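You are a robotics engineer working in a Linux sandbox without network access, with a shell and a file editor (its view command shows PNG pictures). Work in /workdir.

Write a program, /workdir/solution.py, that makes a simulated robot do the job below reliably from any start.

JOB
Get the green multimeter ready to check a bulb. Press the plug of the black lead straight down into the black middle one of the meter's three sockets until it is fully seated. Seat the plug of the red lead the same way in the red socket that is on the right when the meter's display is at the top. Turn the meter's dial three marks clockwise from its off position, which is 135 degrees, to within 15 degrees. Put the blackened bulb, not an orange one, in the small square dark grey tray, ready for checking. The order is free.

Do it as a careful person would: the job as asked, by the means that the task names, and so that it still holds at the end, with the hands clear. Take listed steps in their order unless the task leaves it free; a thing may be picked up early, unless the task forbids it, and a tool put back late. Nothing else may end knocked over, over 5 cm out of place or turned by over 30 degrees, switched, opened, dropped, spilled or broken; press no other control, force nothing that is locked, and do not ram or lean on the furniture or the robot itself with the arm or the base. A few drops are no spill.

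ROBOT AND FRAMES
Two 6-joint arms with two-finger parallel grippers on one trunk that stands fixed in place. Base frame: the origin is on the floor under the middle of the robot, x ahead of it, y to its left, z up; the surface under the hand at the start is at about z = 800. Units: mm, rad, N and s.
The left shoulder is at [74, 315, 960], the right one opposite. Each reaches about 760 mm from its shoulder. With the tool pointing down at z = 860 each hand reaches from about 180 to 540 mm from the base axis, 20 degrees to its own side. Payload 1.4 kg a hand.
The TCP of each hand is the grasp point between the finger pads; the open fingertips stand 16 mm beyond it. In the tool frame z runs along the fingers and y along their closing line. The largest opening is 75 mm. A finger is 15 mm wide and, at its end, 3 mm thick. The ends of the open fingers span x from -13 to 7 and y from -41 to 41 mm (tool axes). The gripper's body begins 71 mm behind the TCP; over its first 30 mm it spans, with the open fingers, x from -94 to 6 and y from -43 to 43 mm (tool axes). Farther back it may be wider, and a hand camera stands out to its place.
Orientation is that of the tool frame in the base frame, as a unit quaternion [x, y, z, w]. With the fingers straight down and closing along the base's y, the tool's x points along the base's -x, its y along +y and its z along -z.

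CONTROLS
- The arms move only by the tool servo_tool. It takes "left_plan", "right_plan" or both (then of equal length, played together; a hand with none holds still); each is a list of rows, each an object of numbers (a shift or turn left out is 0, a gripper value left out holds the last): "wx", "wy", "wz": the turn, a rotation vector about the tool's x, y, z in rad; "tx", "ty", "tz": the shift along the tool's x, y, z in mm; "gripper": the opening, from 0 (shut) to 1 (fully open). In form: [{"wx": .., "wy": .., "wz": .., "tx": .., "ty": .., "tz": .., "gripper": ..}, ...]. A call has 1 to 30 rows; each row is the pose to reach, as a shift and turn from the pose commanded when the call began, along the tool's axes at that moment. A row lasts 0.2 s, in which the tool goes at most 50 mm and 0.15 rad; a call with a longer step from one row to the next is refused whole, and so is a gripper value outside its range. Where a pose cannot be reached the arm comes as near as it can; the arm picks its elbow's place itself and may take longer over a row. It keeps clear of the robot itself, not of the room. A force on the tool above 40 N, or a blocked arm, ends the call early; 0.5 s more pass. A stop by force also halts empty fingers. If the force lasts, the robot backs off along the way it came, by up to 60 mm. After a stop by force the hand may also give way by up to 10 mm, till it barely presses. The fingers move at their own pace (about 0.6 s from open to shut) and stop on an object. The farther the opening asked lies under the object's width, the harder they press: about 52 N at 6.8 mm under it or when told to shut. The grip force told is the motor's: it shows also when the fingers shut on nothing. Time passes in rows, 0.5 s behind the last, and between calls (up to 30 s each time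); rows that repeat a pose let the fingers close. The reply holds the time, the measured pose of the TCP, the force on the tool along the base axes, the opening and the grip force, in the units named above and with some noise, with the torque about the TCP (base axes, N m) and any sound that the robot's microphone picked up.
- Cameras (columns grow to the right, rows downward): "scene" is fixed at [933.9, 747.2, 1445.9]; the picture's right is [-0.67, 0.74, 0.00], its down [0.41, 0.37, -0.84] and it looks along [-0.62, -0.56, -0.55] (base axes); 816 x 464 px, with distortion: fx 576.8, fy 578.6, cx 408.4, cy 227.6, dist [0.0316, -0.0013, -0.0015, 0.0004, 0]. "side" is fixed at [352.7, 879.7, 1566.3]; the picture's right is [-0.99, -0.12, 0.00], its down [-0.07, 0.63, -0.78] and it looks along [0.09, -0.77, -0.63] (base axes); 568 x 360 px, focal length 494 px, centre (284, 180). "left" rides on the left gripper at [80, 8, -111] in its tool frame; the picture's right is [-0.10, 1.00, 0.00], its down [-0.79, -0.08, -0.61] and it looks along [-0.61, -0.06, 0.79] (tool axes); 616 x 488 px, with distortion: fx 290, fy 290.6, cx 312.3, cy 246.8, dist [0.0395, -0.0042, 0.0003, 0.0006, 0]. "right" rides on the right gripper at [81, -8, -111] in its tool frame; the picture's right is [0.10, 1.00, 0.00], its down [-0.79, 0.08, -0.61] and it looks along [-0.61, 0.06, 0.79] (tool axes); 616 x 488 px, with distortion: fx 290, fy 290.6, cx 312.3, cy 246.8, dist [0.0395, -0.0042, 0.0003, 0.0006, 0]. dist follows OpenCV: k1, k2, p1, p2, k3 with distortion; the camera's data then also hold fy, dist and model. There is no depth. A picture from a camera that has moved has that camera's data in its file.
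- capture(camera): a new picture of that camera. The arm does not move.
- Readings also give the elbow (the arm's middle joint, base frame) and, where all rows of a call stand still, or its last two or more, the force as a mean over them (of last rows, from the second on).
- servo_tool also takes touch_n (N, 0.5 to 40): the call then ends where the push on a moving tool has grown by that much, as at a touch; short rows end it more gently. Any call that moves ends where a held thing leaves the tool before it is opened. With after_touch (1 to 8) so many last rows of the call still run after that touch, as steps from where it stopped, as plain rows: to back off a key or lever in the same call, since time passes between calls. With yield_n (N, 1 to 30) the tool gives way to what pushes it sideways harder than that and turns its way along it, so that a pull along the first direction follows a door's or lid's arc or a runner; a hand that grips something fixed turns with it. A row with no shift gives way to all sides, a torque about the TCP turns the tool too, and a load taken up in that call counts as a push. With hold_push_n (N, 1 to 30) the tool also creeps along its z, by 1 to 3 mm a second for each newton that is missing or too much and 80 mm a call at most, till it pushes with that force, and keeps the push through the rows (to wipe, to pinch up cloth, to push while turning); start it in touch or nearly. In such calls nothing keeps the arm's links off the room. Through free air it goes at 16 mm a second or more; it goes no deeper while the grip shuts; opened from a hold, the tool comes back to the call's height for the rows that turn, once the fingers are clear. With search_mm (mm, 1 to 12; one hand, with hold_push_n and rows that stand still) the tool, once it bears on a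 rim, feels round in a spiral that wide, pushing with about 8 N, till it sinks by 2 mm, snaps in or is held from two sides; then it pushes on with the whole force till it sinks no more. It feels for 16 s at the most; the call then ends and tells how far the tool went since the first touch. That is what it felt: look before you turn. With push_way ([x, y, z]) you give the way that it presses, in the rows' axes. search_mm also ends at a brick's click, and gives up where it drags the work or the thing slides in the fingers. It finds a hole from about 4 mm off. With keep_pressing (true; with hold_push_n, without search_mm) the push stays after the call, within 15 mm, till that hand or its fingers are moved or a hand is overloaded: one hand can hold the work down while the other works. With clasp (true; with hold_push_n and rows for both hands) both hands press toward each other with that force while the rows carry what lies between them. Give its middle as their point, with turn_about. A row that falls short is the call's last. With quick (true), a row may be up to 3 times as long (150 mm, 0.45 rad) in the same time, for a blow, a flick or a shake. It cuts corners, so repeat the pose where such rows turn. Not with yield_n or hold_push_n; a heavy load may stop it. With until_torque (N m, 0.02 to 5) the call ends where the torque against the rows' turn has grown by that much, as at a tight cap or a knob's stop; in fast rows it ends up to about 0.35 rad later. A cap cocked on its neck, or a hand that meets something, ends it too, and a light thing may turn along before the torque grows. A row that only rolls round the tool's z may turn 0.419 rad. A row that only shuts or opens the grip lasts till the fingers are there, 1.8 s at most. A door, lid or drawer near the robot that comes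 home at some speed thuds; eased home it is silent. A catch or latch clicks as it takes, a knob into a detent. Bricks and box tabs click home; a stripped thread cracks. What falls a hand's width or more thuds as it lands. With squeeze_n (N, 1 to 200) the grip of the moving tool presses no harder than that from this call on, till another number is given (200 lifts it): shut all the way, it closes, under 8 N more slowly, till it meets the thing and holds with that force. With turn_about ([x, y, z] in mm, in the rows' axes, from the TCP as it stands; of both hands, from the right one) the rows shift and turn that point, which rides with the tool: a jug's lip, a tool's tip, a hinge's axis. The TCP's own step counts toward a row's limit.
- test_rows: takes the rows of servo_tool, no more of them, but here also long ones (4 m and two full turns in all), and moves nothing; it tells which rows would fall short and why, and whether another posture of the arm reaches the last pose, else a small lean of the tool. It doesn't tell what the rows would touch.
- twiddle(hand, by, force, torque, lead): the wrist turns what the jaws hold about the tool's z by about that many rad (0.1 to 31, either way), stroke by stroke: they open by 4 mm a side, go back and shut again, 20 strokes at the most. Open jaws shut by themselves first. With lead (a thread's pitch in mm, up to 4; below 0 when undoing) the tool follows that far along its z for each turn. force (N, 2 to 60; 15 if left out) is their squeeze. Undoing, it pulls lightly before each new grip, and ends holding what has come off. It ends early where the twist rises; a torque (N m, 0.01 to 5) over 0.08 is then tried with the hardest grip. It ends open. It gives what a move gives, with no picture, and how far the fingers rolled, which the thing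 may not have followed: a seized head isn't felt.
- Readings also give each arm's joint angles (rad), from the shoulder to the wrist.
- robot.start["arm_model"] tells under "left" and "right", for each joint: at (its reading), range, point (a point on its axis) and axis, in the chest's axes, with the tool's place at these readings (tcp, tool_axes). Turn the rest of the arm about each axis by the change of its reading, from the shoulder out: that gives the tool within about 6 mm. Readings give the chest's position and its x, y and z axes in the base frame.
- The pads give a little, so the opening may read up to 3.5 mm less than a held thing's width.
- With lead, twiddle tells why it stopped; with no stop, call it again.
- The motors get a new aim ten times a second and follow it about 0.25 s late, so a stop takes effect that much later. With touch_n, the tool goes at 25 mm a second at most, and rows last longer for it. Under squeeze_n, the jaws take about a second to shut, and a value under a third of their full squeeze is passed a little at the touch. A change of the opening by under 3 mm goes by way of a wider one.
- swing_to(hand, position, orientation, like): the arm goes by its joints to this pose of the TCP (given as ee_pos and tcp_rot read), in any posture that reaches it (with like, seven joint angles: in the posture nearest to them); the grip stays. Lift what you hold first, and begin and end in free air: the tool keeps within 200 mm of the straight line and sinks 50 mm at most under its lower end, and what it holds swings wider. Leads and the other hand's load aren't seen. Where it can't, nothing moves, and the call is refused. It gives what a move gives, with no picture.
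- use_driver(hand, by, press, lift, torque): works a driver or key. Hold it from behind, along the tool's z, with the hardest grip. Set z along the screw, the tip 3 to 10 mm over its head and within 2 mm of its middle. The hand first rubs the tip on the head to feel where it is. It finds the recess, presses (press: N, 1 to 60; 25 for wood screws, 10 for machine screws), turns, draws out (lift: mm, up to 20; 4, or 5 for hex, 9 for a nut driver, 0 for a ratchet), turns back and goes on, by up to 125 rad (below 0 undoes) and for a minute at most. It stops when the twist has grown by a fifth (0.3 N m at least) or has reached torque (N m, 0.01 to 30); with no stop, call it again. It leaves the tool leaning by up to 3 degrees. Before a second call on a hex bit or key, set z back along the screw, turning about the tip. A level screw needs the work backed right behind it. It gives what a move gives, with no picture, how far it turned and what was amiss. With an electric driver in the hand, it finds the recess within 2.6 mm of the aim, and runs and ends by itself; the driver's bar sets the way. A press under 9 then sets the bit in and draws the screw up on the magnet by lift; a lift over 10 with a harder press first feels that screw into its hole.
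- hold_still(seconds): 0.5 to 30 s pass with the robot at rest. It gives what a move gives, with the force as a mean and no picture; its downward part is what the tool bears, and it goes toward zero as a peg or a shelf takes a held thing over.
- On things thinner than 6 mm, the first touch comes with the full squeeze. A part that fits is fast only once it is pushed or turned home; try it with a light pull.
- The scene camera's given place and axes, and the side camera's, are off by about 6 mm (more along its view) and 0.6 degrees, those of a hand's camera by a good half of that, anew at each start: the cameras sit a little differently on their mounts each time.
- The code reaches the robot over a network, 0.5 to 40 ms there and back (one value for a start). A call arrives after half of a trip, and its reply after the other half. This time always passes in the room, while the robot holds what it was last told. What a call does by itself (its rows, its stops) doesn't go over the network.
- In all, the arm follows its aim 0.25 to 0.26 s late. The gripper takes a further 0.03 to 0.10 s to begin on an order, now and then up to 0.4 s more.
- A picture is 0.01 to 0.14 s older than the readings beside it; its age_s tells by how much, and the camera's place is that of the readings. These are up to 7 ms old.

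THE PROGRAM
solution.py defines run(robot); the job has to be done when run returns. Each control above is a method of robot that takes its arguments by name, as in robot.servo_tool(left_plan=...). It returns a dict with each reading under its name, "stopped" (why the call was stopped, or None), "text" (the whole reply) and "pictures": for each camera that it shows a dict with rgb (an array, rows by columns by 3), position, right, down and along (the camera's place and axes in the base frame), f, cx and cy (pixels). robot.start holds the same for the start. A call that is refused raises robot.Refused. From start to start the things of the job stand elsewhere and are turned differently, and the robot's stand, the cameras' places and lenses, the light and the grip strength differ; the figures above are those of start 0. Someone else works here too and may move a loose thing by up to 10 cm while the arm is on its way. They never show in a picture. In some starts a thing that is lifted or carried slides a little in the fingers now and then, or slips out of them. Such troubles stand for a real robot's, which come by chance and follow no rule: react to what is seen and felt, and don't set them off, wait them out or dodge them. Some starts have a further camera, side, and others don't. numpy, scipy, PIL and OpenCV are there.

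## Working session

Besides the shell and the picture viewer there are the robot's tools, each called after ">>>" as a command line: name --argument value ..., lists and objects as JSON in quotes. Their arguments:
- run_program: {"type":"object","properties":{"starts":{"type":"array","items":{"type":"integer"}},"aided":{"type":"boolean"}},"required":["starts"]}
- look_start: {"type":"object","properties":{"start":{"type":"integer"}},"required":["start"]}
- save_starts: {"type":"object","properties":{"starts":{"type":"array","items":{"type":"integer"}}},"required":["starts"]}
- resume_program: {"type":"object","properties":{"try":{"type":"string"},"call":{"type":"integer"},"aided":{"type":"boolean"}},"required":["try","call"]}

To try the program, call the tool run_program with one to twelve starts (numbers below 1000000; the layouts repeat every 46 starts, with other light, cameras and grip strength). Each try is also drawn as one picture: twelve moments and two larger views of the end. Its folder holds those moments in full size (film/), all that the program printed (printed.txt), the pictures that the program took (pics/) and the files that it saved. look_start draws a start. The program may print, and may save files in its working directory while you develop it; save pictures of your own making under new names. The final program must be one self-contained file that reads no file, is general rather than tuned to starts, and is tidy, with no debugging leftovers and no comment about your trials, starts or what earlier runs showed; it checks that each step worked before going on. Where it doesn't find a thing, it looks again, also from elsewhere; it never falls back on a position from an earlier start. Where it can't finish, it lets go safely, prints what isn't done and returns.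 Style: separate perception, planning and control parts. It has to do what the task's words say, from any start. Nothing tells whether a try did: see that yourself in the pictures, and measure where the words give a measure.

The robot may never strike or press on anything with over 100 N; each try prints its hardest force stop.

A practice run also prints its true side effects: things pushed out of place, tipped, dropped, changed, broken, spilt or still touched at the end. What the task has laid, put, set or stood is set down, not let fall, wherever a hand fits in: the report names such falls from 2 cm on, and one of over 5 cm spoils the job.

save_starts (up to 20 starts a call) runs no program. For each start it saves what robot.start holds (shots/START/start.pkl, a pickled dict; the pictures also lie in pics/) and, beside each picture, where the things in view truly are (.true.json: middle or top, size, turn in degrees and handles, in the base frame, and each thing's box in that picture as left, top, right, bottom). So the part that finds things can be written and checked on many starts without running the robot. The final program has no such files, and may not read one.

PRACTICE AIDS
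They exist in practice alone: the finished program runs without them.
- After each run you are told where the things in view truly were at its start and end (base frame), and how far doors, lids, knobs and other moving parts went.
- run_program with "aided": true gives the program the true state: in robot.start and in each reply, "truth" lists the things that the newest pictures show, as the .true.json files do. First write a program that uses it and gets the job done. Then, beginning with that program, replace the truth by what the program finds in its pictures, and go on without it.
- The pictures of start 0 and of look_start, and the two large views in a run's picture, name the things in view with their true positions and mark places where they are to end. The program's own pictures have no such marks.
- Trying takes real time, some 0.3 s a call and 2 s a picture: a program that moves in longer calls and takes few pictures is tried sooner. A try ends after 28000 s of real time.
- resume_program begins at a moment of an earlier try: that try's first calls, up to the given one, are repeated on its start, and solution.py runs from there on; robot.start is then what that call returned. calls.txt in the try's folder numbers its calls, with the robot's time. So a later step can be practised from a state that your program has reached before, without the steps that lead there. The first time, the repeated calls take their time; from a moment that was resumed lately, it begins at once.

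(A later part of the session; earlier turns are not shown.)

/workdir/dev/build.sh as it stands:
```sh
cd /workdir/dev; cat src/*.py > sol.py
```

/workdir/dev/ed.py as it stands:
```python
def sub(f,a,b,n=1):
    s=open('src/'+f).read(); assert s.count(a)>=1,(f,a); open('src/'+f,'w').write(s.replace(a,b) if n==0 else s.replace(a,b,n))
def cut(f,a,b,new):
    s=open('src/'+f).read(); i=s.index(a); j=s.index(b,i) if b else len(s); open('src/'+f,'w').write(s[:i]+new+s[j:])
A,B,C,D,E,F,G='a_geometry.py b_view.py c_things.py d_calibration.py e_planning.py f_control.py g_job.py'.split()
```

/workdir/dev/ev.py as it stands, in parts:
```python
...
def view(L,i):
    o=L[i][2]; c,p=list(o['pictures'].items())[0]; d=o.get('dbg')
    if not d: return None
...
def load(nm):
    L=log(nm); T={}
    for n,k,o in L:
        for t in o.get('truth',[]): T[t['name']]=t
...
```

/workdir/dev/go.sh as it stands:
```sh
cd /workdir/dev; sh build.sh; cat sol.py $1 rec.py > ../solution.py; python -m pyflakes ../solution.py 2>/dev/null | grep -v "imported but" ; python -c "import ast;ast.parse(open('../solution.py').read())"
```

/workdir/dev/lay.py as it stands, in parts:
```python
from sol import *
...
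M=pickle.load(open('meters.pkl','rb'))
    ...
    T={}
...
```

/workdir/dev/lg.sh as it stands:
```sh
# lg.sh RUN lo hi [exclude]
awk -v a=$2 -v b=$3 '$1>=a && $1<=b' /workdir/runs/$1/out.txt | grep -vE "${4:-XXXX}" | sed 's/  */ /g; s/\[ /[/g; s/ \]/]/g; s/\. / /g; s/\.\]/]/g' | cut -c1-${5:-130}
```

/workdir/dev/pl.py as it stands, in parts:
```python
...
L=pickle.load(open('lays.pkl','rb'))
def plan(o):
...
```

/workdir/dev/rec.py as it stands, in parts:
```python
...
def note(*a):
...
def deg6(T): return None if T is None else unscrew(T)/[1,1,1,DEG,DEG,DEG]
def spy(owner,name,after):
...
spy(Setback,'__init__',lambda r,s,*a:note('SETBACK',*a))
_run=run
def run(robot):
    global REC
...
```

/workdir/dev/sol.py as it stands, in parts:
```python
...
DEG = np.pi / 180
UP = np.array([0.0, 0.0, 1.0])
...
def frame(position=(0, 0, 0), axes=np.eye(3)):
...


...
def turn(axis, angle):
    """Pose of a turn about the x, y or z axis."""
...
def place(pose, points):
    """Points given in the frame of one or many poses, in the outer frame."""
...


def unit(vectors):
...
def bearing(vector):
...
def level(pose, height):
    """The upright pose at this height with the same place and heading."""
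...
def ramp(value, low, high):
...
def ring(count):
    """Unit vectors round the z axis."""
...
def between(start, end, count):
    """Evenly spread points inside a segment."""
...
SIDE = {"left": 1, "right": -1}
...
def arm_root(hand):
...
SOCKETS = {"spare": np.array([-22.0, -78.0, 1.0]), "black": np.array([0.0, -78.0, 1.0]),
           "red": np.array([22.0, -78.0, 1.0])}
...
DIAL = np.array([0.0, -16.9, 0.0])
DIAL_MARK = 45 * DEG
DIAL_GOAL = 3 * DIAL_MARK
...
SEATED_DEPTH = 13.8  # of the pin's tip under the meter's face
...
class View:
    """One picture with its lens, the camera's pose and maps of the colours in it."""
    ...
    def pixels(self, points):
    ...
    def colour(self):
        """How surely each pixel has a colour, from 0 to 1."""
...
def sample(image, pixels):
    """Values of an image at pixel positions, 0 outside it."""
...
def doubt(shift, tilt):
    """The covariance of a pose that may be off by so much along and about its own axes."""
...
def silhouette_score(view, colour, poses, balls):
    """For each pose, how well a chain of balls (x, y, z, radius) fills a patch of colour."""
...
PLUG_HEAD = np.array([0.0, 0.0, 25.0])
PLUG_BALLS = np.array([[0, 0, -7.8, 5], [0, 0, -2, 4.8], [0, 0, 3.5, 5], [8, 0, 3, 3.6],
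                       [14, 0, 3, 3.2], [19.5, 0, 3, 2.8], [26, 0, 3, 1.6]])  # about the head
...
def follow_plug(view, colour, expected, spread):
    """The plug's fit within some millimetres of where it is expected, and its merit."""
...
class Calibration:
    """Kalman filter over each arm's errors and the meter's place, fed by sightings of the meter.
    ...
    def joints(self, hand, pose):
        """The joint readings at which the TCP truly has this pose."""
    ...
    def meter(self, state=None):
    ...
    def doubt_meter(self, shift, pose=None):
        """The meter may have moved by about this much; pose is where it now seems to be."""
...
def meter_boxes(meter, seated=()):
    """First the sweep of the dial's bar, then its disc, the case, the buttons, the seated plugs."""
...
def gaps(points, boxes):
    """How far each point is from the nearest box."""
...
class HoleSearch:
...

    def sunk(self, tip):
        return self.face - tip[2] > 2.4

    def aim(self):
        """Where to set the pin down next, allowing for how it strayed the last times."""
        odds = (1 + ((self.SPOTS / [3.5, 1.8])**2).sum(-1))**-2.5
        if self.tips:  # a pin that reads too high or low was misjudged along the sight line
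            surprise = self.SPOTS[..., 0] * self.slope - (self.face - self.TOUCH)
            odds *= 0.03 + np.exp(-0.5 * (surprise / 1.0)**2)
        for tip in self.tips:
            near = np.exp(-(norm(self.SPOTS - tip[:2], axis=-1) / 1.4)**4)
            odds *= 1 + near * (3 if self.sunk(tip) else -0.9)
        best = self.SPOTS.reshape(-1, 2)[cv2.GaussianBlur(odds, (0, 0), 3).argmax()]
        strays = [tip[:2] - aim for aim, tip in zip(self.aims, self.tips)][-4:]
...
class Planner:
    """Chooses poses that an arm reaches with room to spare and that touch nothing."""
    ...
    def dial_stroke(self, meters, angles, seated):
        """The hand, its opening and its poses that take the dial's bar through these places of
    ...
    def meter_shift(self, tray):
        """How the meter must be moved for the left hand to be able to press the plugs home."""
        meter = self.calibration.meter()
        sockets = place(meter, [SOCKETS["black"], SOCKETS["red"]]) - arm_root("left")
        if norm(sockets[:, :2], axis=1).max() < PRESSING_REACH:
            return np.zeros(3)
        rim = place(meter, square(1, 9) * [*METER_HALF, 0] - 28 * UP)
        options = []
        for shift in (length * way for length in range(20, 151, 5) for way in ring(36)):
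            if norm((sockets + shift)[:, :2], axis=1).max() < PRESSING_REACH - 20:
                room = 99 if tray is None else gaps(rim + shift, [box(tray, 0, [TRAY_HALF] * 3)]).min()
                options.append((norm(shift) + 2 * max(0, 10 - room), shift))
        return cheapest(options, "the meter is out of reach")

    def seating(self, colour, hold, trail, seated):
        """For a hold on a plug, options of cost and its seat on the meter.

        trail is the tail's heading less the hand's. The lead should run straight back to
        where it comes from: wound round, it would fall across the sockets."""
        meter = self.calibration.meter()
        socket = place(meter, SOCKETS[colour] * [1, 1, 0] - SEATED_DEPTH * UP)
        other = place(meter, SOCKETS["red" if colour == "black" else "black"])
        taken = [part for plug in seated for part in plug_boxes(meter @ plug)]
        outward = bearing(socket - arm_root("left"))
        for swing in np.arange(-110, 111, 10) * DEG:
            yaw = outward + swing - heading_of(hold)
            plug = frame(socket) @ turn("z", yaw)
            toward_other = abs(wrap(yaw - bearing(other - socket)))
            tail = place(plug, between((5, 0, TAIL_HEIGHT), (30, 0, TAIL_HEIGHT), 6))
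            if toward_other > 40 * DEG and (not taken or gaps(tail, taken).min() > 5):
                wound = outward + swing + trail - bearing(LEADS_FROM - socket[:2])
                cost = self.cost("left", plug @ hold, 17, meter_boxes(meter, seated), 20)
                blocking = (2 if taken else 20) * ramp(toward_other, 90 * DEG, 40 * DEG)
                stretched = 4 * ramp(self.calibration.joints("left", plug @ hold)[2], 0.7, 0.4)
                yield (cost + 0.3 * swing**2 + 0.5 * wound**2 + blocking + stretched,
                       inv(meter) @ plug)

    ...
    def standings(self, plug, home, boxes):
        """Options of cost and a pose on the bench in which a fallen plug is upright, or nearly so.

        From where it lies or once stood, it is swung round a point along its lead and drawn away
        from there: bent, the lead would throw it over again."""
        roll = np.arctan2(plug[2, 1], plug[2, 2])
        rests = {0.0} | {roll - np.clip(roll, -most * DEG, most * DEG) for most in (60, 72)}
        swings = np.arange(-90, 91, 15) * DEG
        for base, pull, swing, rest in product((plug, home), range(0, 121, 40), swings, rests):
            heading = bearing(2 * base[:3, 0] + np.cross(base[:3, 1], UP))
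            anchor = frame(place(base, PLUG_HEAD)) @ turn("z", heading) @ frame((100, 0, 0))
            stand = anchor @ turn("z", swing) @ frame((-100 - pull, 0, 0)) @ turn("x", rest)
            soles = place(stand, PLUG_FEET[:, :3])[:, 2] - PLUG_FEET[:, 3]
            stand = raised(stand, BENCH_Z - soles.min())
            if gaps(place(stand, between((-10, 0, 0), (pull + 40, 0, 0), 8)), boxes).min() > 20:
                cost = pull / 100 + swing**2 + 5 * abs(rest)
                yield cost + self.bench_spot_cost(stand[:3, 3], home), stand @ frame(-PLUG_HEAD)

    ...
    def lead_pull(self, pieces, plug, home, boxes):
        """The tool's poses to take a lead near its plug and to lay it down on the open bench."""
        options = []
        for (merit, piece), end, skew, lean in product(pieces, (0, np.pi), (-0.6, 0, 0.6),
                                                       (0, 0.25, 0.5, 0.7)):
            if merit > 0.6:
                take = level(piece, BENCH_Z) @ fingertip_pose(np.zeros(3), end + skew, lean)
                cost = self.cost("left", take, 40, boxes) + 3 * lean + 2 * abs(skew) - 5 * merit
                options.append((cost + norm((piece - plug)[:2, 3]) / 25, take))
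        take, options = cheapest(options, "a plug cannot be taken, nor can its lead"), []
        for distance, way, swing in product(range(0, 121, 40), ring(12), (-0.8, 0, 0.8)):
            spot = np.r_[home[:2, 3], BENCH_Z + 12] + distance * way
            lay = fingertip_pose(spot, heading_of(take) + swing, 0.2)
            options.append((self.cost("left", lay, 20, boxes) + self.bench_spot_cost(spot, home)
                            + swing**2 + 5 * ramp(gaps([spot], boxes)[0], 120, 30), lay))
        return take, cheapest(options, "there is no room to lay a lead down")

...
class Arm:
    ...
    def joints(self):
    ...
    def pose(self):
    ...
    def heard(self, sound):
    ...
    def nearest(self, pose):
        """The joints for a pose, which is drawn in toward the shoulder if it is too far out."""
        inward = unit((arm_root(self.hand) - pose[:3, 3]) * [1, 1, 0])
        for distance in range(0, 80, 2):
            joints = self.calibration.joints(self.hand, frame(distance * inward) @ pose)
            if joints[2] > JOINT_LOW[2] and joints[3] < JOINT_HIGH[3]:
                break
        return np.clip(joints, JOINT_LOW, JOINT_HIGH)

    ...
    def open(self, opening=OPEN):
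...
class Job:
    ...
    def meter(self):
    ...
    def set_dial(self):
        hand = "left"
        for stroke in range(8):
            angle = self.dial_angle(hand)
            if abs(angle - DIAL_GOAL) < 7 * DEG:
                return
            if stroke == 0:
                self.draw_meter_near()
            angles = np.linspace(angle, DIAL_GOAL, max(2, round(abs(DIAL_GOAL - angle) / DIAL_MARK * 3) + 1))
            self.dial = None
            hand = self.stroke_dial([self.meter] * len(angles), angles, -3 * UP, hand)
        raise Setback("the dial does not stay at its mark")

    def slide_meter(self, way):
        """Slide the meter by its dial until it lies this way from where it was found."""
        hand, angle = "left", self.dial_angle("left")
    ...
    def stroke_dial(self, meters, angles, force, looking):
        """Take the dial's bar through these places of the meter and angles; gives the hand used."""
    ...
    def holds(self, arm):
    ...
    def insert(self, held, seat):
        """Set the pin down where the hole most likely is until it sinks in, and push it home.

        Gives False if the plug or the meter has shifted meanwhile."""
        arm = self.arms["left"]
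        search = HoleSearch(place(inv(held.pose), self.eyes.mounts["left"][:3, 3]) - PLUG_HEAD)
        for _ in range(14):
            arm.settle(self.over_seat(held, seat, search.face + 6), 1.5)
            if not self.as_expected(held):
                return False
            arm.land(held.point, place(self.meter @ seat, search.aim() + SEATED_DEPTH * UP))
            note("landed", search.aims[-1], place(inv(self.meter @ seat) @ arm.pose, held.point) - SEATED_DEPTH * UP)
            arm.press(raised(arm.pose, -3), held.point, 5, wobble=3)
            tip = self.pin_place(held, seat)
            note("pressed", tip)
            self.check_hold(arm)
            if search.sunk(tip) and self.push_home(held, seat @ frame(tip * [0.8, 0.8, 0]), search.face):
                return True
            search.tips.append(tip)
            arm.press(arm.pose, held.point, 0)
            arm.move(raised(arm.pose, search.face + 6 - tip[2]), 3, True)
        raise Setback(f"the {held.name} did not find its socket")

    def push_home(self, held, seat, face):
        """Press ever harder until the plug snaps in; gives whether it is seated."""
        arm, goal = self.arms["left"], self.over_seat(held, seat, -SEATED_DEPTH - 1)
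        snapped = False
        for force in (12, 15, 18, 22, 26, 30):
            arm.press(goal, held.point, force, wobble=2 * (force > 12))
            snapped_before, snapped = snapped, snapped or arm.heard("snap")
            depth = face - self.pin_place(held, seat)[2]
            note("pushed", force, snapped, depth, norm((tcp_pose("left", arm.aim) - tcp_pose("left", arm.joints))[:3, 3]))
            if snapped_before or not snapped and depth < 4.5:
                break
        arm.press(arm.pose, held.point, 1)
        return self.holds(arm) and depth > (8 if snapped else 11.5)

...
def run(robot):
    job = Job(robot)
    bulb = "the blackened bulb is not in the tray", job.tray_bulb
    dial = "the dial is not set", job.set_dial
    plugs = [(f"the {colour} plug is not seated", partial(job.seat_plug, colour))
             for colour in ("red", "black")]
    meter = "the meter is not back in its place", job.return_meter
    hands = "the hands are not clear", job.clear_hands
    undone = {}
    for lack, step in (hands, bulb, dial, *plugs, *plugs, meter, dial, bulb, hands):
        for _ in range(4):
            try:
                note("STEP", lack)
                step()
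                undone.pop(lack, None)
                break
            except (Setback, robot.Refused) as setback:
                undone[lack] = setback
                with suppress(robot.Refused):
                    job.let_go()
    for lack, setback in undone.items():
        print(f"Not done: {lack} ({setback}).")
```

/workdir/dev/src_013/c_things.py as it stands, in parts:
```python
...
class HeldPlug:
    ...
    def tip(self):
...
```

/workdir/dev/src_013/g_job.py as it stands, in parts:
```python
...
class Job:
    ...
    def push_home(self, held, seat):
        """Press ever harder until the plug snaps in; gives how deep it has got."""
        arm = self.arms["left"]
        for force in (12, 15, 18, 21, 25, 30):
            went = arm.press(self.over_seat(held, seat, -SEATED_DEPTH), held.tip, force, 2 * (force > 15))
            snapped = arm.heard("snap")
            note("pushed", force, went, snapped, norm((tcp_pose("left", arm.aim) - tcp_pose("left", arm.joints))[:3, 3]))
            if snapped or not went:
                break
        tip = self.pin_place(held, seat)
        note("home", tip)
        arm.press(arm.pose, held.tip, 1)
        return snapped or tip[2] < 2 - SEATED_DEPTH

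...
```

```bash
cd /workdir/dev; sed -n '1,/^def \(outline\|fit_\)/p' src/b_view.py | head -90
```

```text
# ======================================================================================
# Perception
# ======================================================================================

WOOD = np.array([150.0, 120.0, 92.0])  # pictures are balanced so that the bench has this colour


class View:
    """One picture with its lens, the camera's pose and maps of the colours in it."""

    def __init__(self, picture, pose=None):
        self.rgb = np.asarray(picture["rgb"])
        self.focal = np.array([picture["f"], picture.get("fy", picture["f"])], float)
        self.centre = np.array([picture["cx"], picture["cy"]], float) - 0.5
        self.distortion = np.asarray(picture.get("dist", np.zeros(5)), float)
        if pose is None:
            axes = np.c_[picture["right"], picture["down"], picture["along"]]
            pose = frame(picture["position"], Rotation.from_matrix(axes).as_matrix())
        self.pose = pose
        self.clear = np.ones(self.rgb.shape[:2], np.float32)  # 0 where the robot is in the way
        self._blurred = {}

    @property
    def eye(self):
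        return self.pose[:3, 3]

    def depth(self, points):
        return (points - self.eye) @ self.pose[:3, 2]

    def pixels(self, points):
        local = (points - self.eye) @ self.pose[:3, :3]
        x, y = (local[..., i] / np.maximum(local[..., 2], 1.0) for i in (0, 1))
        k1, k2, p1, p2, k3 = self.distortion
        r2 = np.minimum(x * x + y * y, 4.0)
        gain = 1 + r2 * (k1 + r2 * (k2 + r2 * k3)) + np.clip(2 * (p1 * y + p2 * x), -0.1, 0.1)
        return np.stack([x * gain + p2 * r2, y * gain + p1 * r2], -1) * self.focal + self.centre

    def rays(self, pixels):
        seen = ideal = (np.asarray(pixels, float) - self.centre) / self.focal
        for _ in range(4):
            r2 = (ideal**2).sum(-1, keepdims=True)
            ideal = seen / (1 + r2 * (self.distortion[0] + r2 * self.distortion[1]))
        return np.concatenate([ideal, np.ones_like(r2)], -1) @ self.pose[:3, :3].T

    def on_level(self, pixels, height):
        """Where the rays of these pixels meet a level plane."""
        rays = self.rays(pixels)
        return self.eye + rays * (height - self.eye[2]) / np.minimum(rays[..., 2:], -1e-3)

    def hide(self, points, margin=2):
        """Mark the convex outline of these points as covered by the robot."""
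        points = points[self.depth(points) > 20]
        if len(points) >= 3:
            hull = cv2.convexHull(np.rint(self.pixels(points)).astype(np.int32))
            cv2.fillConvexPoly(self.clear, hull, 0)
            cv2.polylines(self.clear, [hull], True, 0, 2 * margin)

    @cached_property
    def balanced(self):
        """The picture, smoothed a little, with the bench's wood as the colour reference."""
        image = cv2.GaussianBlur(self.rgb.astype(np.float32), (0, 0), 0.7)
        grid = np.mgrid[:image.shape[1]:5, :image.shape[0]:5].reshape(2, -1).T
        grid = grid[in_work_area(self.on_level(grid, BENCH_Z), 100)]
        r, g, b = image[grid[:, 1], grid[:, 0]].T
        woody = (r > 1.12 * b) & (g > b) & (r > g) & (r < 1.7 * g) & (r > 60)
        wood = np.median(np.c_[r, g, b][woody], 0) if woody.sum() > 30 else WOOD
        return image * (WOOD / wood).astype(np.float32)

    @cached_property
    def shade(self):
        """Images whose value falls across an edge, going out of a region of that colour."""
        r, g, b = cv2.split(self.balanced)
        light = (r + g + b) / 3
        return {"red": (r - 1.25 * g) / 16, "green": (g - (r + b) / 2) / 7, "blue": b / 12,
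                "light": light / 6, "black": -light / 6}

    @cached_property
    def colour(self):
        """How surely each pixel has a colour, from 0 to 1."""
        r, g, b = cv2.split(self.balanced)
        green = ramp((g - r) / (g + r + 10), 0.08, 0.2)
        grey = ramp((b + 10) / (r + 10), 0.74, 0.88) * (1 - green)
        dull = grey * ramp(g, 150, 125)
        sombre = ramp((r - g) / (r + g + 20), 0.3, 0.2) * (1 - green)
        return {
            "red": ramp((r - g) / (r + g + 20), 0.19, 0.31) * ramp((b + 5) / (g + 5), 0.65, 0.8),
            "black": ramp(r - 0.7 * b, 54, 32) * ramp(g, 125, 90) * sombre,
            "drab": np.maximum(ramp(r - 0.8 * b, 52, 40) * sombre, grey),
```

```bash
cd /workdir/dev; n=$(grep -n "PLUG_HEIGHT" src/c_things.py | head -1 | cut -d: -f1); sed -n "$((n-3)),319p" src/c_things.py
```

```text
def plug_outline(colour, with_pin, eye):
    """The silhouette of a plug and the near edge of its lit top, about its head."""
    pin = -PLUG_HEAD, PIN_LENGTH * UP - PLUG_HEAD, (PIN_RADIUS,) * 2
    barrel = pin[1], PLUG_HEIGHT * UP - PLUG_HEAD, (BARREL_RADIUS,) * 2
    root = TAIL_HEIGHT * UP - PLUG_HEAD
    tail = root, root + [TAIL_LENGTH, 0, 0], TAIL_RADII
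    toward = unit(eye * [1, 1, 0])
    near = ring(24)[(ring(24) @ toward > 0.5) & (unit(eye)[2] > 0.25)]
    top = barrel[1] + (BARREL_RADIUS - CHAMFER) * near, np.cross(UP, near), near - UP
    parts = [(rod_outline(eye, *barrel, 12), tail, colour), (top, tail, "light"),
             (rod_outline(eye, *tail, 8), barrel, colour)]
    if with_pin and toward[0] < 0.9:  # else the lead hangs before the pin
        parts.append((rod_outline(eye, *pin, 6), barrel, "black"))
    pieces = []
    for (points, along, outward), (start, end, radii), shade in parts:
        offsets = between(start, end, 6)[None] - points[:, None]
        apart = norm(np.cross(offsets, unit(points - eye)[:, None]), axis=2)
        free = (apart - np.linspace(*radii, 6)).min(1) > 0.8
        pieces.append((points[free], along[free], outward[free], shade))
    return outline_of(pieces)


def fit_plug(view, colour, guess, spread, expected=None):
    """The plug's exact pose near a guess; the spread is that of its head."""
    head = frame(PLUG_HEAD)
    dark_pin = guess[2, 2] > 0.8 and guess[2, 3] < BENCH_Z + 15  # standing, it mirrors the bench
    fit = fit_edges(view, guess @ head, partial(plug_outline, colour, dark_pin), spread,
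                    (4, 3, 2, 2), None if expected is None else expected @ head)
    return fit._replace(pose=fit.pose @ inv(head))


def follow_plug(view, colour, expected, spread):
    """The plug's fit within some millimetres of where it is expected, and its merit."""
    scale = np.linalg.cholesky(spread).T

    def score(trials, _):
        poses = expected @ frame(PLUG_HEAD) @ screw(trials @ scale)
        return (silhouette_score(view, colour, poses, PLUG_BALLS) + gleam_bonus(view, poses)
                - 0.003 * (trials**2).sum(1))

    best, value = maximise(score, 1.5 * np.random.default_rng(0).normal(size=(400, 6)), 5, 150)
    rough = expected @ frame(PLUG_HEAD) @ screw(best @ scale) @ frame(-PLUG_HEAD)
    fit = max((fit_plug(view, colour, start, spread, expected) for start in (expected, rough)),
              key=lambda fit: fit.matched)
    return fit, (value + fit.share) / 2


def spot_plug(colour, meter, views):
    """Merits and poses of what may be the loose plug of this colour, judged in all the views."""
    for first, *others in permutations(views):
        for head, score in match_resting(first, colour, PLUG_BALLS, PLUG_FEET, PLUG_ATTITUDES,
                                         meter, gleam_bonus)[:24]:
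            fit = fit_plug(first, colour, head @ frame(-PLUG_HEAD), doubt(2, (0.15, 0.12, 0.2)))
            merits = [(score + fit.share) / 2]
            for view in others:
                fit, merit = follow_plug(view, colour, fit.pose, fit.spread + doubt(2.5, 0.02))
                merits.append(merit)
            yield np.mean(merits), fit.pose
```

```bash
cd /workdir/dev; grep -n "def silhouette_score" -A16 src/c_things.py;  grep -n "^PLUG_BALLS" -A4 src/*.py; cat > v2.py <<'EOF'
from sol import *
import glob,pickle,sys
from multiprocessing import Pool
def shows(view,colour,meter):
    socket=place(meter,SOCKETS[colour]*[1,1,0]-SEATED_DEPTH*UP)
    poses=np.array([frame(socket)@turn('z',y) for y in np.arange(0,360,15)*DEG])
    sc=silhouette_score(view,colour,poses@frame(PLUG_HEAD),PLUG_BALLS)
    f,m=follow_plug(view,colour,poses[sc.argmax()],doubt(1,(0.03,0.03,0.3)))
    col=sample(view.colour[colour],view.pixels(socket+between(20*UP,30*UP,6))).mean()
    return round(float(m),2),round(float(f.share),2),round(float(col),2)
def one(d):
    log=pickle.load(open(d+'/log.pkl','rb')); L=open(d+'/out.txt').read().split('\n')
    st=[(int(l.split()[0]),l) for l in L if ' STEP ' in l]
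    r0=[i for i,l in st if 'red plug' in l][0]; b0=[i for i,l in st if 'black plug' in l][0]; e=[i for i,l in st if 'meter is' in l][0]
    out=[]
    for i,c in((r0,'red'),(b0,'red'),(b0,'black'),(e,'black')):
        j=next(j for j in range(i+1,len(log)) if log[j][0]=='capture' and 'left' in log[j][2]['pictures'] and 'dbg' in log[j][2])
        g=log[j][2]['dbg']; v=View(log[j][2]['pictures']['left'],g['pose'])
        out.append(shows(v,c,g['meter']))
    return d[8:],out,j
if __name__=='__main__':
  for r in Pool().map(one,sorted(glob.glob('../runs/027*')+glob.glob('../runs/019*'))): print(*r)
EOF
python v2.py
```

```text
151:def silhouette_score(view, colour, poses, balls):
152-    """For each pose, how well a chain of balls (x, y, z, radius) fills a patch of colour."""
153-    centres = place(poses, balls[:, :3])
154-    sight = centres[0, 0] - view.eye
155-    sideways = unit(np.cross(sight, view.pose[:3, 1]))
156-    plane = np.array([sideways, unit(np.cross(sight, sideways))])
157-    spokes = ring(10)[:, :2] @ plane
158-    gap = 1.2 + 1.3 * norm(sight) / view.focal[0]
159-    radii = balls[:, 3, None, None]
160-    inner = centres[:, :, None] + np.maximum(0.6 * radii, radii - gap) * spokes
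161-    outer = centres[:, :, None] + (radii + gap) * spokes
162-    flat_outer, flat_centres = (points @ plane.T @ [1, 1j] for points in (outer, centres))
163-    free = np.ones(outer.shape[:3], bool)
164-    for i, radius in enumerate(balls[:, 3]):
165-        free &= np.abs(flat_outer - flat_centres[:, i, None, None]) > radius + 0.8 * gap
166-    image = view.blurred(colour, 0.5)
167-    around = view.pixels(outer)
src/c_things.py:230:PLUG_BALLS = np.array([[0, 0, -7.8, 5], [0, 0, -2, 4.8], [0, 0, 3.5, 5], [8, 0, 3, 3.6],
src/c_things.py-231-                       [14, 0, 3, 3.2], [19.5, 0, 3, 2.8], [26, 0, 3, 1.6]])  # about the head
src/c_things.py-232-PLUG_FEET = np.vstack([PLUG_BALLS[:6], [0, 0, -24, 1]])
src/c_things.py-233-PLUG_ATTITUDES = [DEG, DEG, 1] * np.array(
src/c_things.py-234-    [(0, 0, 0), (0, 74, 0), (0, -74, 0), (0, 180, 0.06)]
019_start490 [(0.3, 0.14, 0.17), (0.83, 0.74, 1.0), (0.26, 0.16, 1.0), (0.31, 0.28, 1.0)] 226
019_start533 [(0.33, 0.2, 0.19), (0.9, 0.87, 1.0), (0.26, 0.26, 1.0), (0.33, 0.35, 1.0)] 146
019_start572 [(0.41, 0.35, 0.25), (0.91, 0.91, 1.0), (0.42, 0.34, 1.0), (0.57, 0.58, 1.0)] 131
019_start616 [(0.36, 0.24, 0.19), (0.89, 0.91, 1.0), (0.42, 0.38, 1.0), (0.47, 0.46, 1.0)] 209
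019_start654 [(0.38, 0.27, 0.0), (0.89, 0.85, 1.0), (0.37, 0.39, 0.35), (0.77, 0.9, 1.0)] 413
019_start697 [(0.36, 0.23, 0.0), (0.9, 0.88, 1.0), (0.42, 0.33, 1.0), (0.42, 0.36, 1.0)] 220
019_start769 [(0.31, 0.17, 0.36), (0.84, 0.77, 1.0), (0.2, 0.12, 1.0), (0.35, 0.4, 1.0)] 137
019_start816 [(0.35, 0.23, 0.1), (0.89, 0.87, 1.0), (0.26, 0.19, 1.0), (0.34, 0.33, 1.0)] 184
019_start863 [(-0.08, 0.0, 0.0), (0.69, 0.94, 0.0), (0.27, 0.16, 1.0), (0.26, 0.22, 1.0)] 164
019_start875 [(0.36, 0.29, 0.5), (0.83, 0.76, 1.0), (0.2, 0.11, 1.0), (0.26, 0.18, 1.0)] 160
019_start922 [(0.43, 0.38, 0.33), (0.9, 0.88, 1.0), (0.42, 0.37, 1.0), (0.46, 0.48, 1.0)] 150
019_start969 [(0.35, 0.28, 0.95), (0.91, 0.89, 1.0), (0.26, 0.12, 1.0), (0.36, 0.39, 1.0)] 156
027_start1015 [(0.37, 0.31, 1.0), (0.9, 0.88, 1.0), (0.17, 0.32, 0.0), (0.36, 0.31, 1.0)] 143
027_start1022 [(0.38, 0.31, 0.0), (0.87, 0.83, 1.0), (0.37, 0.42, 0.37), (0.56, 0.63, 1.0)] 264
027_start1023 [(0.37, 0.26, 0.01), (0.37, 0.26, 0.01), (0.4, 0.33, 1.0), (0.46, 0.51, 1.0)] 219
027_start1026 [(0.39, 0.32, 0.0), (0.84, 0.78, 1.0), (0.47, 0.46, 0.38), (0.54, 0.6, 1.0)] 229
027_start1030 [(0.37, 0.26, 0.2), (0.85, 0.88, 1.0), (0.41, 0.33, 1.0), (0.45, 0.42, 1.0)] 172
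027_start1032 [(0.41, 0.35, 0.27), (0.9, 0.9, 1.0), (0.42, 0.37, 1.0), (0.55, 0.54, 1.0)] 146
027_start1034 [(0.36, 0.26, 0.0), (0.86, 0.81, 1.0), (0.49, 0.5, 0.81), (0.44, 0.41, 0.62)] 324
027_start1039 [(0.35, 0.23, 0.16), (0.9, 0.87, 1.0), (0.26, 0.21, 1.0), (0.38, 0.43, 1.0)] 144
027_start1042 [(0.33, 0.2, 0.17), (0.83, 0.74, 1.0), (0.31, 0.25, 1.0), (0.33, 0.38, 1.0)] 187
027_start1045 [(0.34, 0.22, 0.42), (0.87, 0.82, 1.0), (0.2, 0.12, 1.0), (0.25, 0.22, 1.0)] 161
027_start1046 [(0.37, 0.26, 0.07), (0.88, 0.83, 1.0), (0.22, 0.13, 1.0), (0.37, 0.39, 1.0)] 150
027_start1047 [(-0.07, 0.06, 0.0), (-0.1, 0.0, 0.0), (0.27, 0.13, 1.0), (0.26, 0.15, 1.0)] 146
```

```bash
cd /workdir/dev; cat > e.py <<'EOF'
from ed import *
sub(E,'''stretched = 4 * ramp(self.calibration.joints("left", plug @ hold)[2], 0.7, 0.4)''','''stretched = 25 * ramp(self.calibration.joints("left", plug @ hold)[2], 0.8, 0.4)**2''')
sub(E,'''        for base, pull, swing, rest in product((plug, home), range(0, 121, 40), swings, rests):
''','''        outward = (home[:3, 3] - arm_root("left")) * [1, 1, 0]
        bases = plug, frame(min(0, 520 - norm(outward)) * unit(outward)) @ home
        for base, pull, swing, rest in product(bases, range(0, 121, 40), swings, rests):
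''')
sub(E,'''        From where it lies or once stood, it is swung round a point along its lead and drawn away
        from there: bent, the lead would throw it over again."""''','''        From where it lies, or from within reach of where it once stood, it is swung round a point
        along its lead and drawn away from there: bent, the lead would throw it over again."""''')
sub(E,'''product(range(0, 121, 40), ring(12), (-0.8, 0, 0.8))''','''product(range(0, 241, 40), ring(12), (-0.8, 0, 0.8))''')
sub(E,'''    def sunk(self, tip):
        return self.face - tip[2] > 2.4
''','''    def sunk(self, tip):
        return self.face - tip[2] > 2.4 and not self.astray(tip)

    def astray(self, tip):
        return (abs(tip[:2]) > self.SPOTS[-1, -1] + 3).any()

    def missed(self, tip):
        """Take note of where the pin stood after the last aim."""
        if self.astray(tip):
            self.aims.pop()
        else:
            self.tips.append(tip)
''')
sub(G,"search.tips.append(tip)","search.missed(tip)")
sub(G,'''        snapped = False
''','''        snapped = arm.heard("snap")
''')
sub(G,"return self.holds(arm) and depth > (8 if snapped else 11.5)","return snapped and depth > 8")
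EOF
python e.py; sh go.sh none.py; python pl.py 8 11 13 22 28 32; cat > pr.py <<'EOF'
from pl import *
import copy
def sample(k):
    rng=np.random.default_rng(k); S=list(L)
    while 1:
        o=dict(L[rng.choice(S)]); p=L[rng.choice(S)]
        o['meter']=frame(np.r_[rng.uniform(-25,25,2),0])@o['meter']@turn('z',rng.uniform(-.6,.6))
        d=np.r_[rng.uniform(-40,40,2),0]; ok=True
        for c in('red','black'):
            a=rng.uniform(-.6,.6); T=frame(d+np.r_[rng.uniform(-20,20,2),0])@p[c][0]
            T=frame(T[:3,3])@turn('z',a)@frame(-T[:3,3])@T; o[c]=T,p[c][1]+a
            ok&=gaps(place(T,between((0,0,20),(40,0,20),5)),meter_boxes(o['meter'])).min()>20
        if ok and norm((o['red'][0]-o['black'][0])[:2,3])>40: return o
def one(k):
    o=sample(k)
    try: r=plan(o)
    except Exception as e: r='EXC '+repr(e)
    f=lambda T:f"({T[0,3]:.0f},{T[1,3]:.0f},{bearing(T[:,0])/DEG:.0f})"
    return f"{k} m{f(o['meter'])} r{f(o['red'][0])} b{f(o['black'][0])} {r}"
if __name__=='__main__':
    for r in Pool().map(one,range(int(sys.argv[1]),int(sys.argv[2]))): print(r)
EOF
time python pr.py 0 400 > pr.txt; grep -cE "moved" pr.txt; grep -E "STUCK|EXC" pr.txt | head -20; grep -E "e0\.[0-6]" pr.txt | head
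```

```text
8 r l37 k0 t-180 s-40 w-298 e1.31 c14 | b l29 k0 t180 s-30 w72 e1.27 c2
11 r l45 k0 t-180 s-70 w-335 e0.83 c18 | b l29 k0 t0 s-50 w-134 e1.12 c4
13 r l49 k0 t-180 s-60 w-317 e0.84 c17 | b l49 k30 t0 s-40 w-116 e1.44 c4
22 r l25 k50 t0 s30 w-28 e0.92 c1 | b l33 k0 t180 s20 w136 e1.20 c4
28 r l33 k-10 t0 s10 w-82 e0.79 c2 | b l37 k0 t0 s0 w-93 e1.06 c2
32 r l45 k0 t0 s20 w-56 e0.96 c1 | b l45 k0 t0 s20 w-60 e0.87 c1
1
33 m(621,29,71) r(458,118,-31) b(527,314,-137) r STUCK | b l41 k50 t0 s0 w-77 e0.93 c2
300 m(584,38,81) r(464,83,-88) b(563,233,-113) r STUCK | b l41 k20 t0 s10 w-66 e0.90 c2
315 m(532,2,-71) r(655,9,12) b(600,164,-14) r STUCK | b l33 k0 t0 s60 w-19 e1.11 c1
348 m(633,39,98) r(477,115,57) b(569,161,72) r STUCK | b l41 k-10 t0 s20 w-50 e0.80 c1
13 m(580,61,70) r(494,172,160) b(544,211,-98) r l37 k-30 t-180 s-0 w-252 e0.66 c14 | b l41 k-20 t180 s0 w104 e0.91 c3
real	1m52.795s
user	3m38.628s
sys	0m0.075s
```

```bash
cd /workdir/dev; sh lg.sh 027_start1022 30 135 "meter fit|settled|probe|bulb" 90 | tr '\n' ';'
```

```text
38 grip right 24.1 11.9;48 spot_tray 1 0.79 [404 -7 810 0 0 84];49 spot_tray 1 0.97 [406 -10 810 0 0 -0];50 spot_tray 1 0.77 [409 -25 810 0 0 0];52 spot_tray 1 0.5 [555 97 810 0 0 84];54 spot_tray 1 0.89 [402 -14 810 0 0 84];56 spot_tray 1 0.43 [698 -137 810 0 0 30];58 spot_tray 1 0.96 [406 -12 810 0 0 87];60 spot_tray 1 0.75 [692 71 810 0 0 -1];62 spot_tray 1 0.74 [694 87 810 0 0 1];62 STEP the dial is not set;66 mount left 0.83 [82.2 7.2 -113.8];67 dial -4;69 dial -3;69 stroke left 60 11 lean 50;76 grip left 39.8 29.9;77 TRUE green multimeter [569.0, 96.0, 819.0] 92.0 0;78 TRUE green multimeter [562.0, 102.0, 819.0] 92.0 0;83 spot meter [557.1 112.1 828.6 -0.1 -2.8 92] 0.52;85 dial -1;85 stroke left 60 4 lean 30;93 grip left 39.8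 29.9;94 reply heard: click;100 dial 44;100 SETBACK the dial is out of reach;102 STEP the dial is not set;104 dial 44;104 stroke left 60 4 lean 50;112 grip left 39.8 30.4;113 reply heard: click;119 dial 89;119 stroke left 28 4 lean 30;126 grip left 7.8 38.3;127 reply heard: click;133 dial 136;133 STEP the red plug is not seated;
```

```bash
cd /workdir/dev; cat > pd.py <<'EOF'
from pr import *
def one(k):
    rng=np.random.default_rng(k); o=sample(k); o['meter']=o['meter']@turn('z',rng.uniform(-3.2,3.2))
    C=Calibration(); C.state[:18]=rng.normal(size=18)*np.r_[C.ARM_DOUBT,C.ARM_DOUBT]*.7; C.doubt_meter(1,o['meter']); P=Planner(C); sh=P.meter_shift(None); out=[]
    try:
        if sh.any():
            ms=[frame(s)@o['meter'] for s in np.linspace(0,sh,2+int(norm(sh)/10))]; h,_,p=P.dial_stroke(ms,[0]*len(ms),[]); out.append(f'slide {norm(sh):.0f} {len(p)}/{len(ms)}')
        C.doubt_meter(1,frame(sh)@o['meter']); a=0
        while a<DIAL_GOAL-.1:
            an=np.linspace(a,DIAL_GOAL,round((DIAL_GOAL-a)/DIAL_MARK*3)+1); h,op,p=P.dial_stroke([C.meter()]*len(an),an,[]); a=an[len(p)-1]; out.append(f'{h[0]}{a/DEG:.0f}')
    except Stuck: out.append('STUCK')
    d=[norm((place(C.meter(),DIAL)-arm_root(h))[:2]).round() for h in SIDE]
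    return f"{k} {o['meter'][:2,3].round()} {bearing(o['meter'][:,0])/DEG:.0f} {d[0]} {d[1]} {' '.join(out)}"
if __name__=='__main__':
    for r in Pool().map(one,range(500)): print(r)
EOF
python pd.py > pd.txt; grep -c slide pd.txt; grep STUCK pd.txt
```

```text
0multiprocessing.pool.RemoteTraceback: 
"""
Traceback (most recent call last):
  File "/workdir/dev/pd.py", line 4, in one
    C=Calibration(); C.state[:18]=rng.normal(size=18)*np.r_[C.ARM_DOUBT,C.ARM_DOUBT]*.7; C.doubt_meter(1,o['meter']); P=Planner(C); sh=P.meter_shift(None); out=[]
                                                                                                                                       ~~~~~~~~~~~~~^^^^^^
  File "/workdir/dev/sol.py", line 1144, in meter_shift
    return cheapest(options, "the meter is out of reach")
  File "/workdir/dev/sol.py", line 1034, in cheapest
    raise Stuck(trouble)
sol.Stuck: the meter is out of reach
"""

The above exception was the direct cause of the following exception:

Traceback (most recent call last):
  File "/workdir/dev/pd.py", line 15, in <module>
    for r in Pool().map(one,range(500)): print(r)
             ~~~~~~~~~~^^^^^^^^^^^^^^^^
sol.Stuck: the meter is out of reach
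```

```bash
cd /workdir/dev; python - <<'EOF'
from ed import *
sub(E,"range(20, 151, 5)","range(20, 221, 5)")
EOF
sh build.sh; python - <<'EOF'
from lay import *
R=[]
for s in M:
    m=level(M[s][0],838); so=place(m,[SOCKETS['black'],SOCKETS['red']])-arm_root('left')
    R.append((int(norm(so[:,:2],axis=1).max()),s,int(m[0,3]),int(m[1,3]),round(bearing(m[:,0])/DEG)))
print(sorted(R)[::-1][:16])
EOF
python pd.py > pd.txt; grep -c slide pd.txt; grep -c STUCK pd.txt; grep STUCK pd.txt | head -40
```

```text
[(694, 10, 626, 43, 89), (679, 20, 711, -63, -103), (635, 32, 562, 45, 86), (632, 14, 523, -22, 86), (598, 6, 496, 1, 7), (595, 28, 448, -38, 39), (582, 17, 491, 21, 86), (580, 12, 484, 28, 71), (572, 13, 526, 84, 2), (550, 22, 482, 67, 93), (549, 26, 471, 75, 52), (539, 34, 539, 17, -63), (536, 11, 465, 27, -17), (531, 8, 448, 59, 17), (531, 7, 459, 29, -16), (530, 30, 549, -34, -103)]
0
0multiprocessing.pool.RemoteTraceback: 
"""
Traceback (most recent call last):
  File "/workdir/dev/pd.py", line 4, in one
    C=Calibration(); C.state[:18]=rng.normal(size=18)*np.r_[C.ARM_DOUBT,C.ARM_DOUBT]*.7; C.doubt_meter(1,o['meter']); P=Planner(C); sh=P.meter_shift(None); out=[]
                                                                                                                                       ~~~~~~~~~~~~~^^^^^^
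  File "/workdir/dev/sol.py", line 1144, in meter_shift
    return cheapest(options, "the meter is out of reach")
  File "/workdir/dev/sol.py", line 1034, in cheapest
    raise Stuck(trouble)
sol.Stuck: the meter is out of reach
"""

The above exception was the direct cause of the following exception:

Traceback (most recent call last):
  File "/workdir/dev/pd.py", line 15, in <module>
    for r in Pool().map(one,range(500)): print(r)
             ~~~~~~~~~~^^^^^^^^^^^^^^^^
sol.Stuck: the meter is out of reach
```

```bash
cd /workdir/dev; python - <<'EOF'
from ed import *
sub(E,"range(20, 221, 5)","range(20, 301, 5)")
EOF
sh build.sh; python pd.py > pd.txt; grep -c slide pd.txt; grep -c STUCK pd.txt; grep STUCK pd.txt | head -40; grep -hE "stroke|SETBACK|TRUE green" ../runs/*_start{20,66,112,158,204,250,296,342,388,434,480}/out.txt 2>/dev/null | head -20
```

```text
19
19
57 [735. -61.] -26 767.0 704.0 STUCK
133 [713. -71.] 76 767.0 706.0 STUCK
150 [733. -50.] 64 776.0 730.0 STUCK
162 [699. -57.] 121 740.0 700.0 STUCK
174 [713. -68.] 72 766.0 707.0 STUCK
205 [698. -48.] 25 741.0 688.0 STUCK
206 [706. -39.] 17 742.0 696.0 STUCK
229 [733. -89.] 23 790.0 707.0 STUCK
236 [703. -43.] 33 743.0 696.0 STUCK
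248 [723. -87.] -28 769.0 685.0 STUCK
274 [698. -66.] 96 749.0 696.0 STUCK
278 [693. -75.] -24 738.0 661.0 STUCK
338 [735. -65.] -4 774.0 708.0 STUCK
346 [718. -85.] 134 767.0 707.0 STUCK
360 [724. -80.] 23 779.0 701.0 STUCK
396 [713. -87.] -147 744.0 682.0 STUCK
418 [736. -78.] 177 768.0 718.0 STUCK
439 [704. -42.] 47 746.0 701.0 STUCK
442 [727. -84.] -144 754.0 696.0 STUCK
8 stroke left 28 10 lean 0
4    TRUE green multimeter [329.0, 113.0, 819.0] 19.0 0
36 stroke left 28 10 lean 0
4    TRUE green multimeter [329.0, 113.0, 819.0] 19.0 0
8 stroke left 28 10 lean 0
```

```bash
cd /workdir/dev; python - <<'EOF'
from ed import *
sub(E,"range(20, 301, 5)","range(20, 221, 5)")
sub(G,'''            hand = self.stroke_dial([self.meter] * len(angles), angles, -3 * UP, hand)
''','''            try:
                hand = self.stroke_dial([self.meter] * len(angles), angles, -3 * UP, hand)
            except Stuck:
                self.slide_meter(self.drawn - 30 * unit(from_shoulder("left", self.meter)))
''')
sub(G,"meter, dial, bulb, hands):","meter, dial, meter, bulb, hands):")
sub(E,'''        outward = (home[:3, 3] - arm_root("left")) * [1, 1, 0]
''','''        outward = from_shoulder("left", home)
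''')
sub(F,'''        inward = unit((arm_root(self.hand) - pose[:3, 3]) * [1, 1, 0])
''','''        inward = -unit(from_shoulder(self.hand, pose))
''')
EOF
grep -n "def arm_root" -B2 -A6 src/a_geometry.py
```

```text
116-
117-
118:def arm_root(hand):
119-    return np.array([60.0, 300.0 * SIDE[hand], 960.0])
120-
121-
122-def arm_chain(hand, joints):
123-    """Poses of the shoulder, the elbow, the two wrist joints and the TCP."""
124-    shoulder = frame(arm_root(hand)) @ turn("z", joints[0]) @ frame((SHOULDER_OUT, 0, 0))
```

```bash
cd /workdir/dev; python - <<'EOF'
from ed import *
import re
sub(A,'''def arm_chain(hand, joints):''','''def from_shoulder(hand, pose):
    """The level way from a shoulder to a pose."""
    return (pose[:3, 3] - arm_root(hand)) * [1, 1, 0]


def arm_chain(hand, joints):''')
s=open('src/'+G).read()
s=''.join(l for l in s.splitlines(True) if not l.strip().startswith('note('))
open('src/'+G,'w').write(s)
r=open('rec.py').read()
r=r.replace("_run=run\n",'''def before(owner,name,say):
    f=getattr(owner,name)
    def w(*a,**k):
        say(*a,**k); return f(*a,**k)
    setattr(owner,name,w)
for _n in('tray_bulb','set_dial','seat_plug','return_meter'): before(Job,_n,lambda s,*a,_n=_n:note('STEP',_n,*a))
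_force=[0]
before(Arm,'press',lambda s,p,pt,f,*a,**k:_force.__setitem__(0,f))
spy(Job,'pin_place',lambda r,s,*a:note('pressed',r) if _force[0]<10 else note('pushed',_force[0],s.arms['left'].heard('snap'),r[2]))
spy(HoleSearch,'aim',lambda r,s:note('aim',r))
spy(Arm,'land',lambda r,s,p,t,*a:note('landed',place(s.pose,p)-t))
spy(Planner,'righting',lambda r,s,p,*a:note('righting',deg6(p).round(),deg6(r[2]).round()))
spy(Planner,'lead_pull',lambda r,*a:note('DRAW',r[0][:3,3],r[1][:3,3]))
spy(Job,'as_expected',lambda r,*a:r or note('unexpected'))
_run=run
''')
open('rec.py','w').write(r)
EOF
sh go.sh none.py; grep -n "note(\|keep(" src/*.py; awk 'length>100{print FILENAME":"FNR": "$0}' src/*.py
```

```text
src/b_view.py:92:             "orange": ramp((r - b) / (r + b + 20), 0.33, 0.42) * ramp((b + 5) / (g + 5), 0.75, 0.65),
src/c_things.py:392:         orange = sample(view.colour["orange"], view.pixels(place(pose, BULB_MIDDLE + 22 * ring(24))))
src/e_planning.py:196:                 room = 99 if tray is None else gaps(rim + shift, [box(tray, 0, [TRAY_HALF] * 3)]).min()
src/e_planning.py:309:             bulb = level(tray, BENCH_Z + TRAY_FLOOR + GLOBE_RADIUS) @ turn("z", yaw) @ frame(-BULB_MIDDLE)
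src/e_planning.py:319:                                              np.arange(0, 41, 8) * DEG, np.arange(-20, 21, 10) * DEG):
src/f_control.py:131:             aim = np.r_[self.aim[:3], self.joints[3:5] + np.clip(turns()[1:], -0.05, 0.05), self.aim[5]]
src/g_job.py:45:         if hand not in self.mounted and self.arms[hand].opening > 70 and self.eyes.learn_mount(hand):
src/g_job.py:121:             angles = np.linspace(angle, DIAL_GOAL, max(2, round(abs(DIAL_GOAL - angle) / DIAL_MARK * 3) + 1))
src/g_job.py:136:             meters = [frame(step) @ before for step in np.linspace(0, rest, 2 + int(norm(rest) / 10))]
src/g_job.py:154:         arm, poses, slide = self.arms[hand], inv(self.meter) @ poses, inv(self.meter) @ meters[len(poses) - 1]
src/g_job.py:226:         return plug, views, meter_boxes(self.meter, self.seated) + (others and plug_boxes(others[0]))
src/g_job.py:233:             fit, merit = follow_plug(self.eyes.look("left")[0], colour, plug, spread + doubt(1.5, 0.02))
src/g_job.py:287:             fit, merit = follow_plug(self.eyes.look("left")[0], colour, plug, doubt(3, (0.15, 0.08, 0.12)))
src/g_job.py:353:             seat = cheapest(self.planner.seating(held.colour, inv(held.pose), held.trail, self.seated),
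src/g_job.py:378:             if search.sunk(tip) and self.push_home(held, seat @ frame(tip * [0.8, 0.8, 0]), search.face):
src/g_job.py:438:             goal = cheapest(self.planner.bulb_placings(inv(held.pose), tray), "the tray is out of reach")
```

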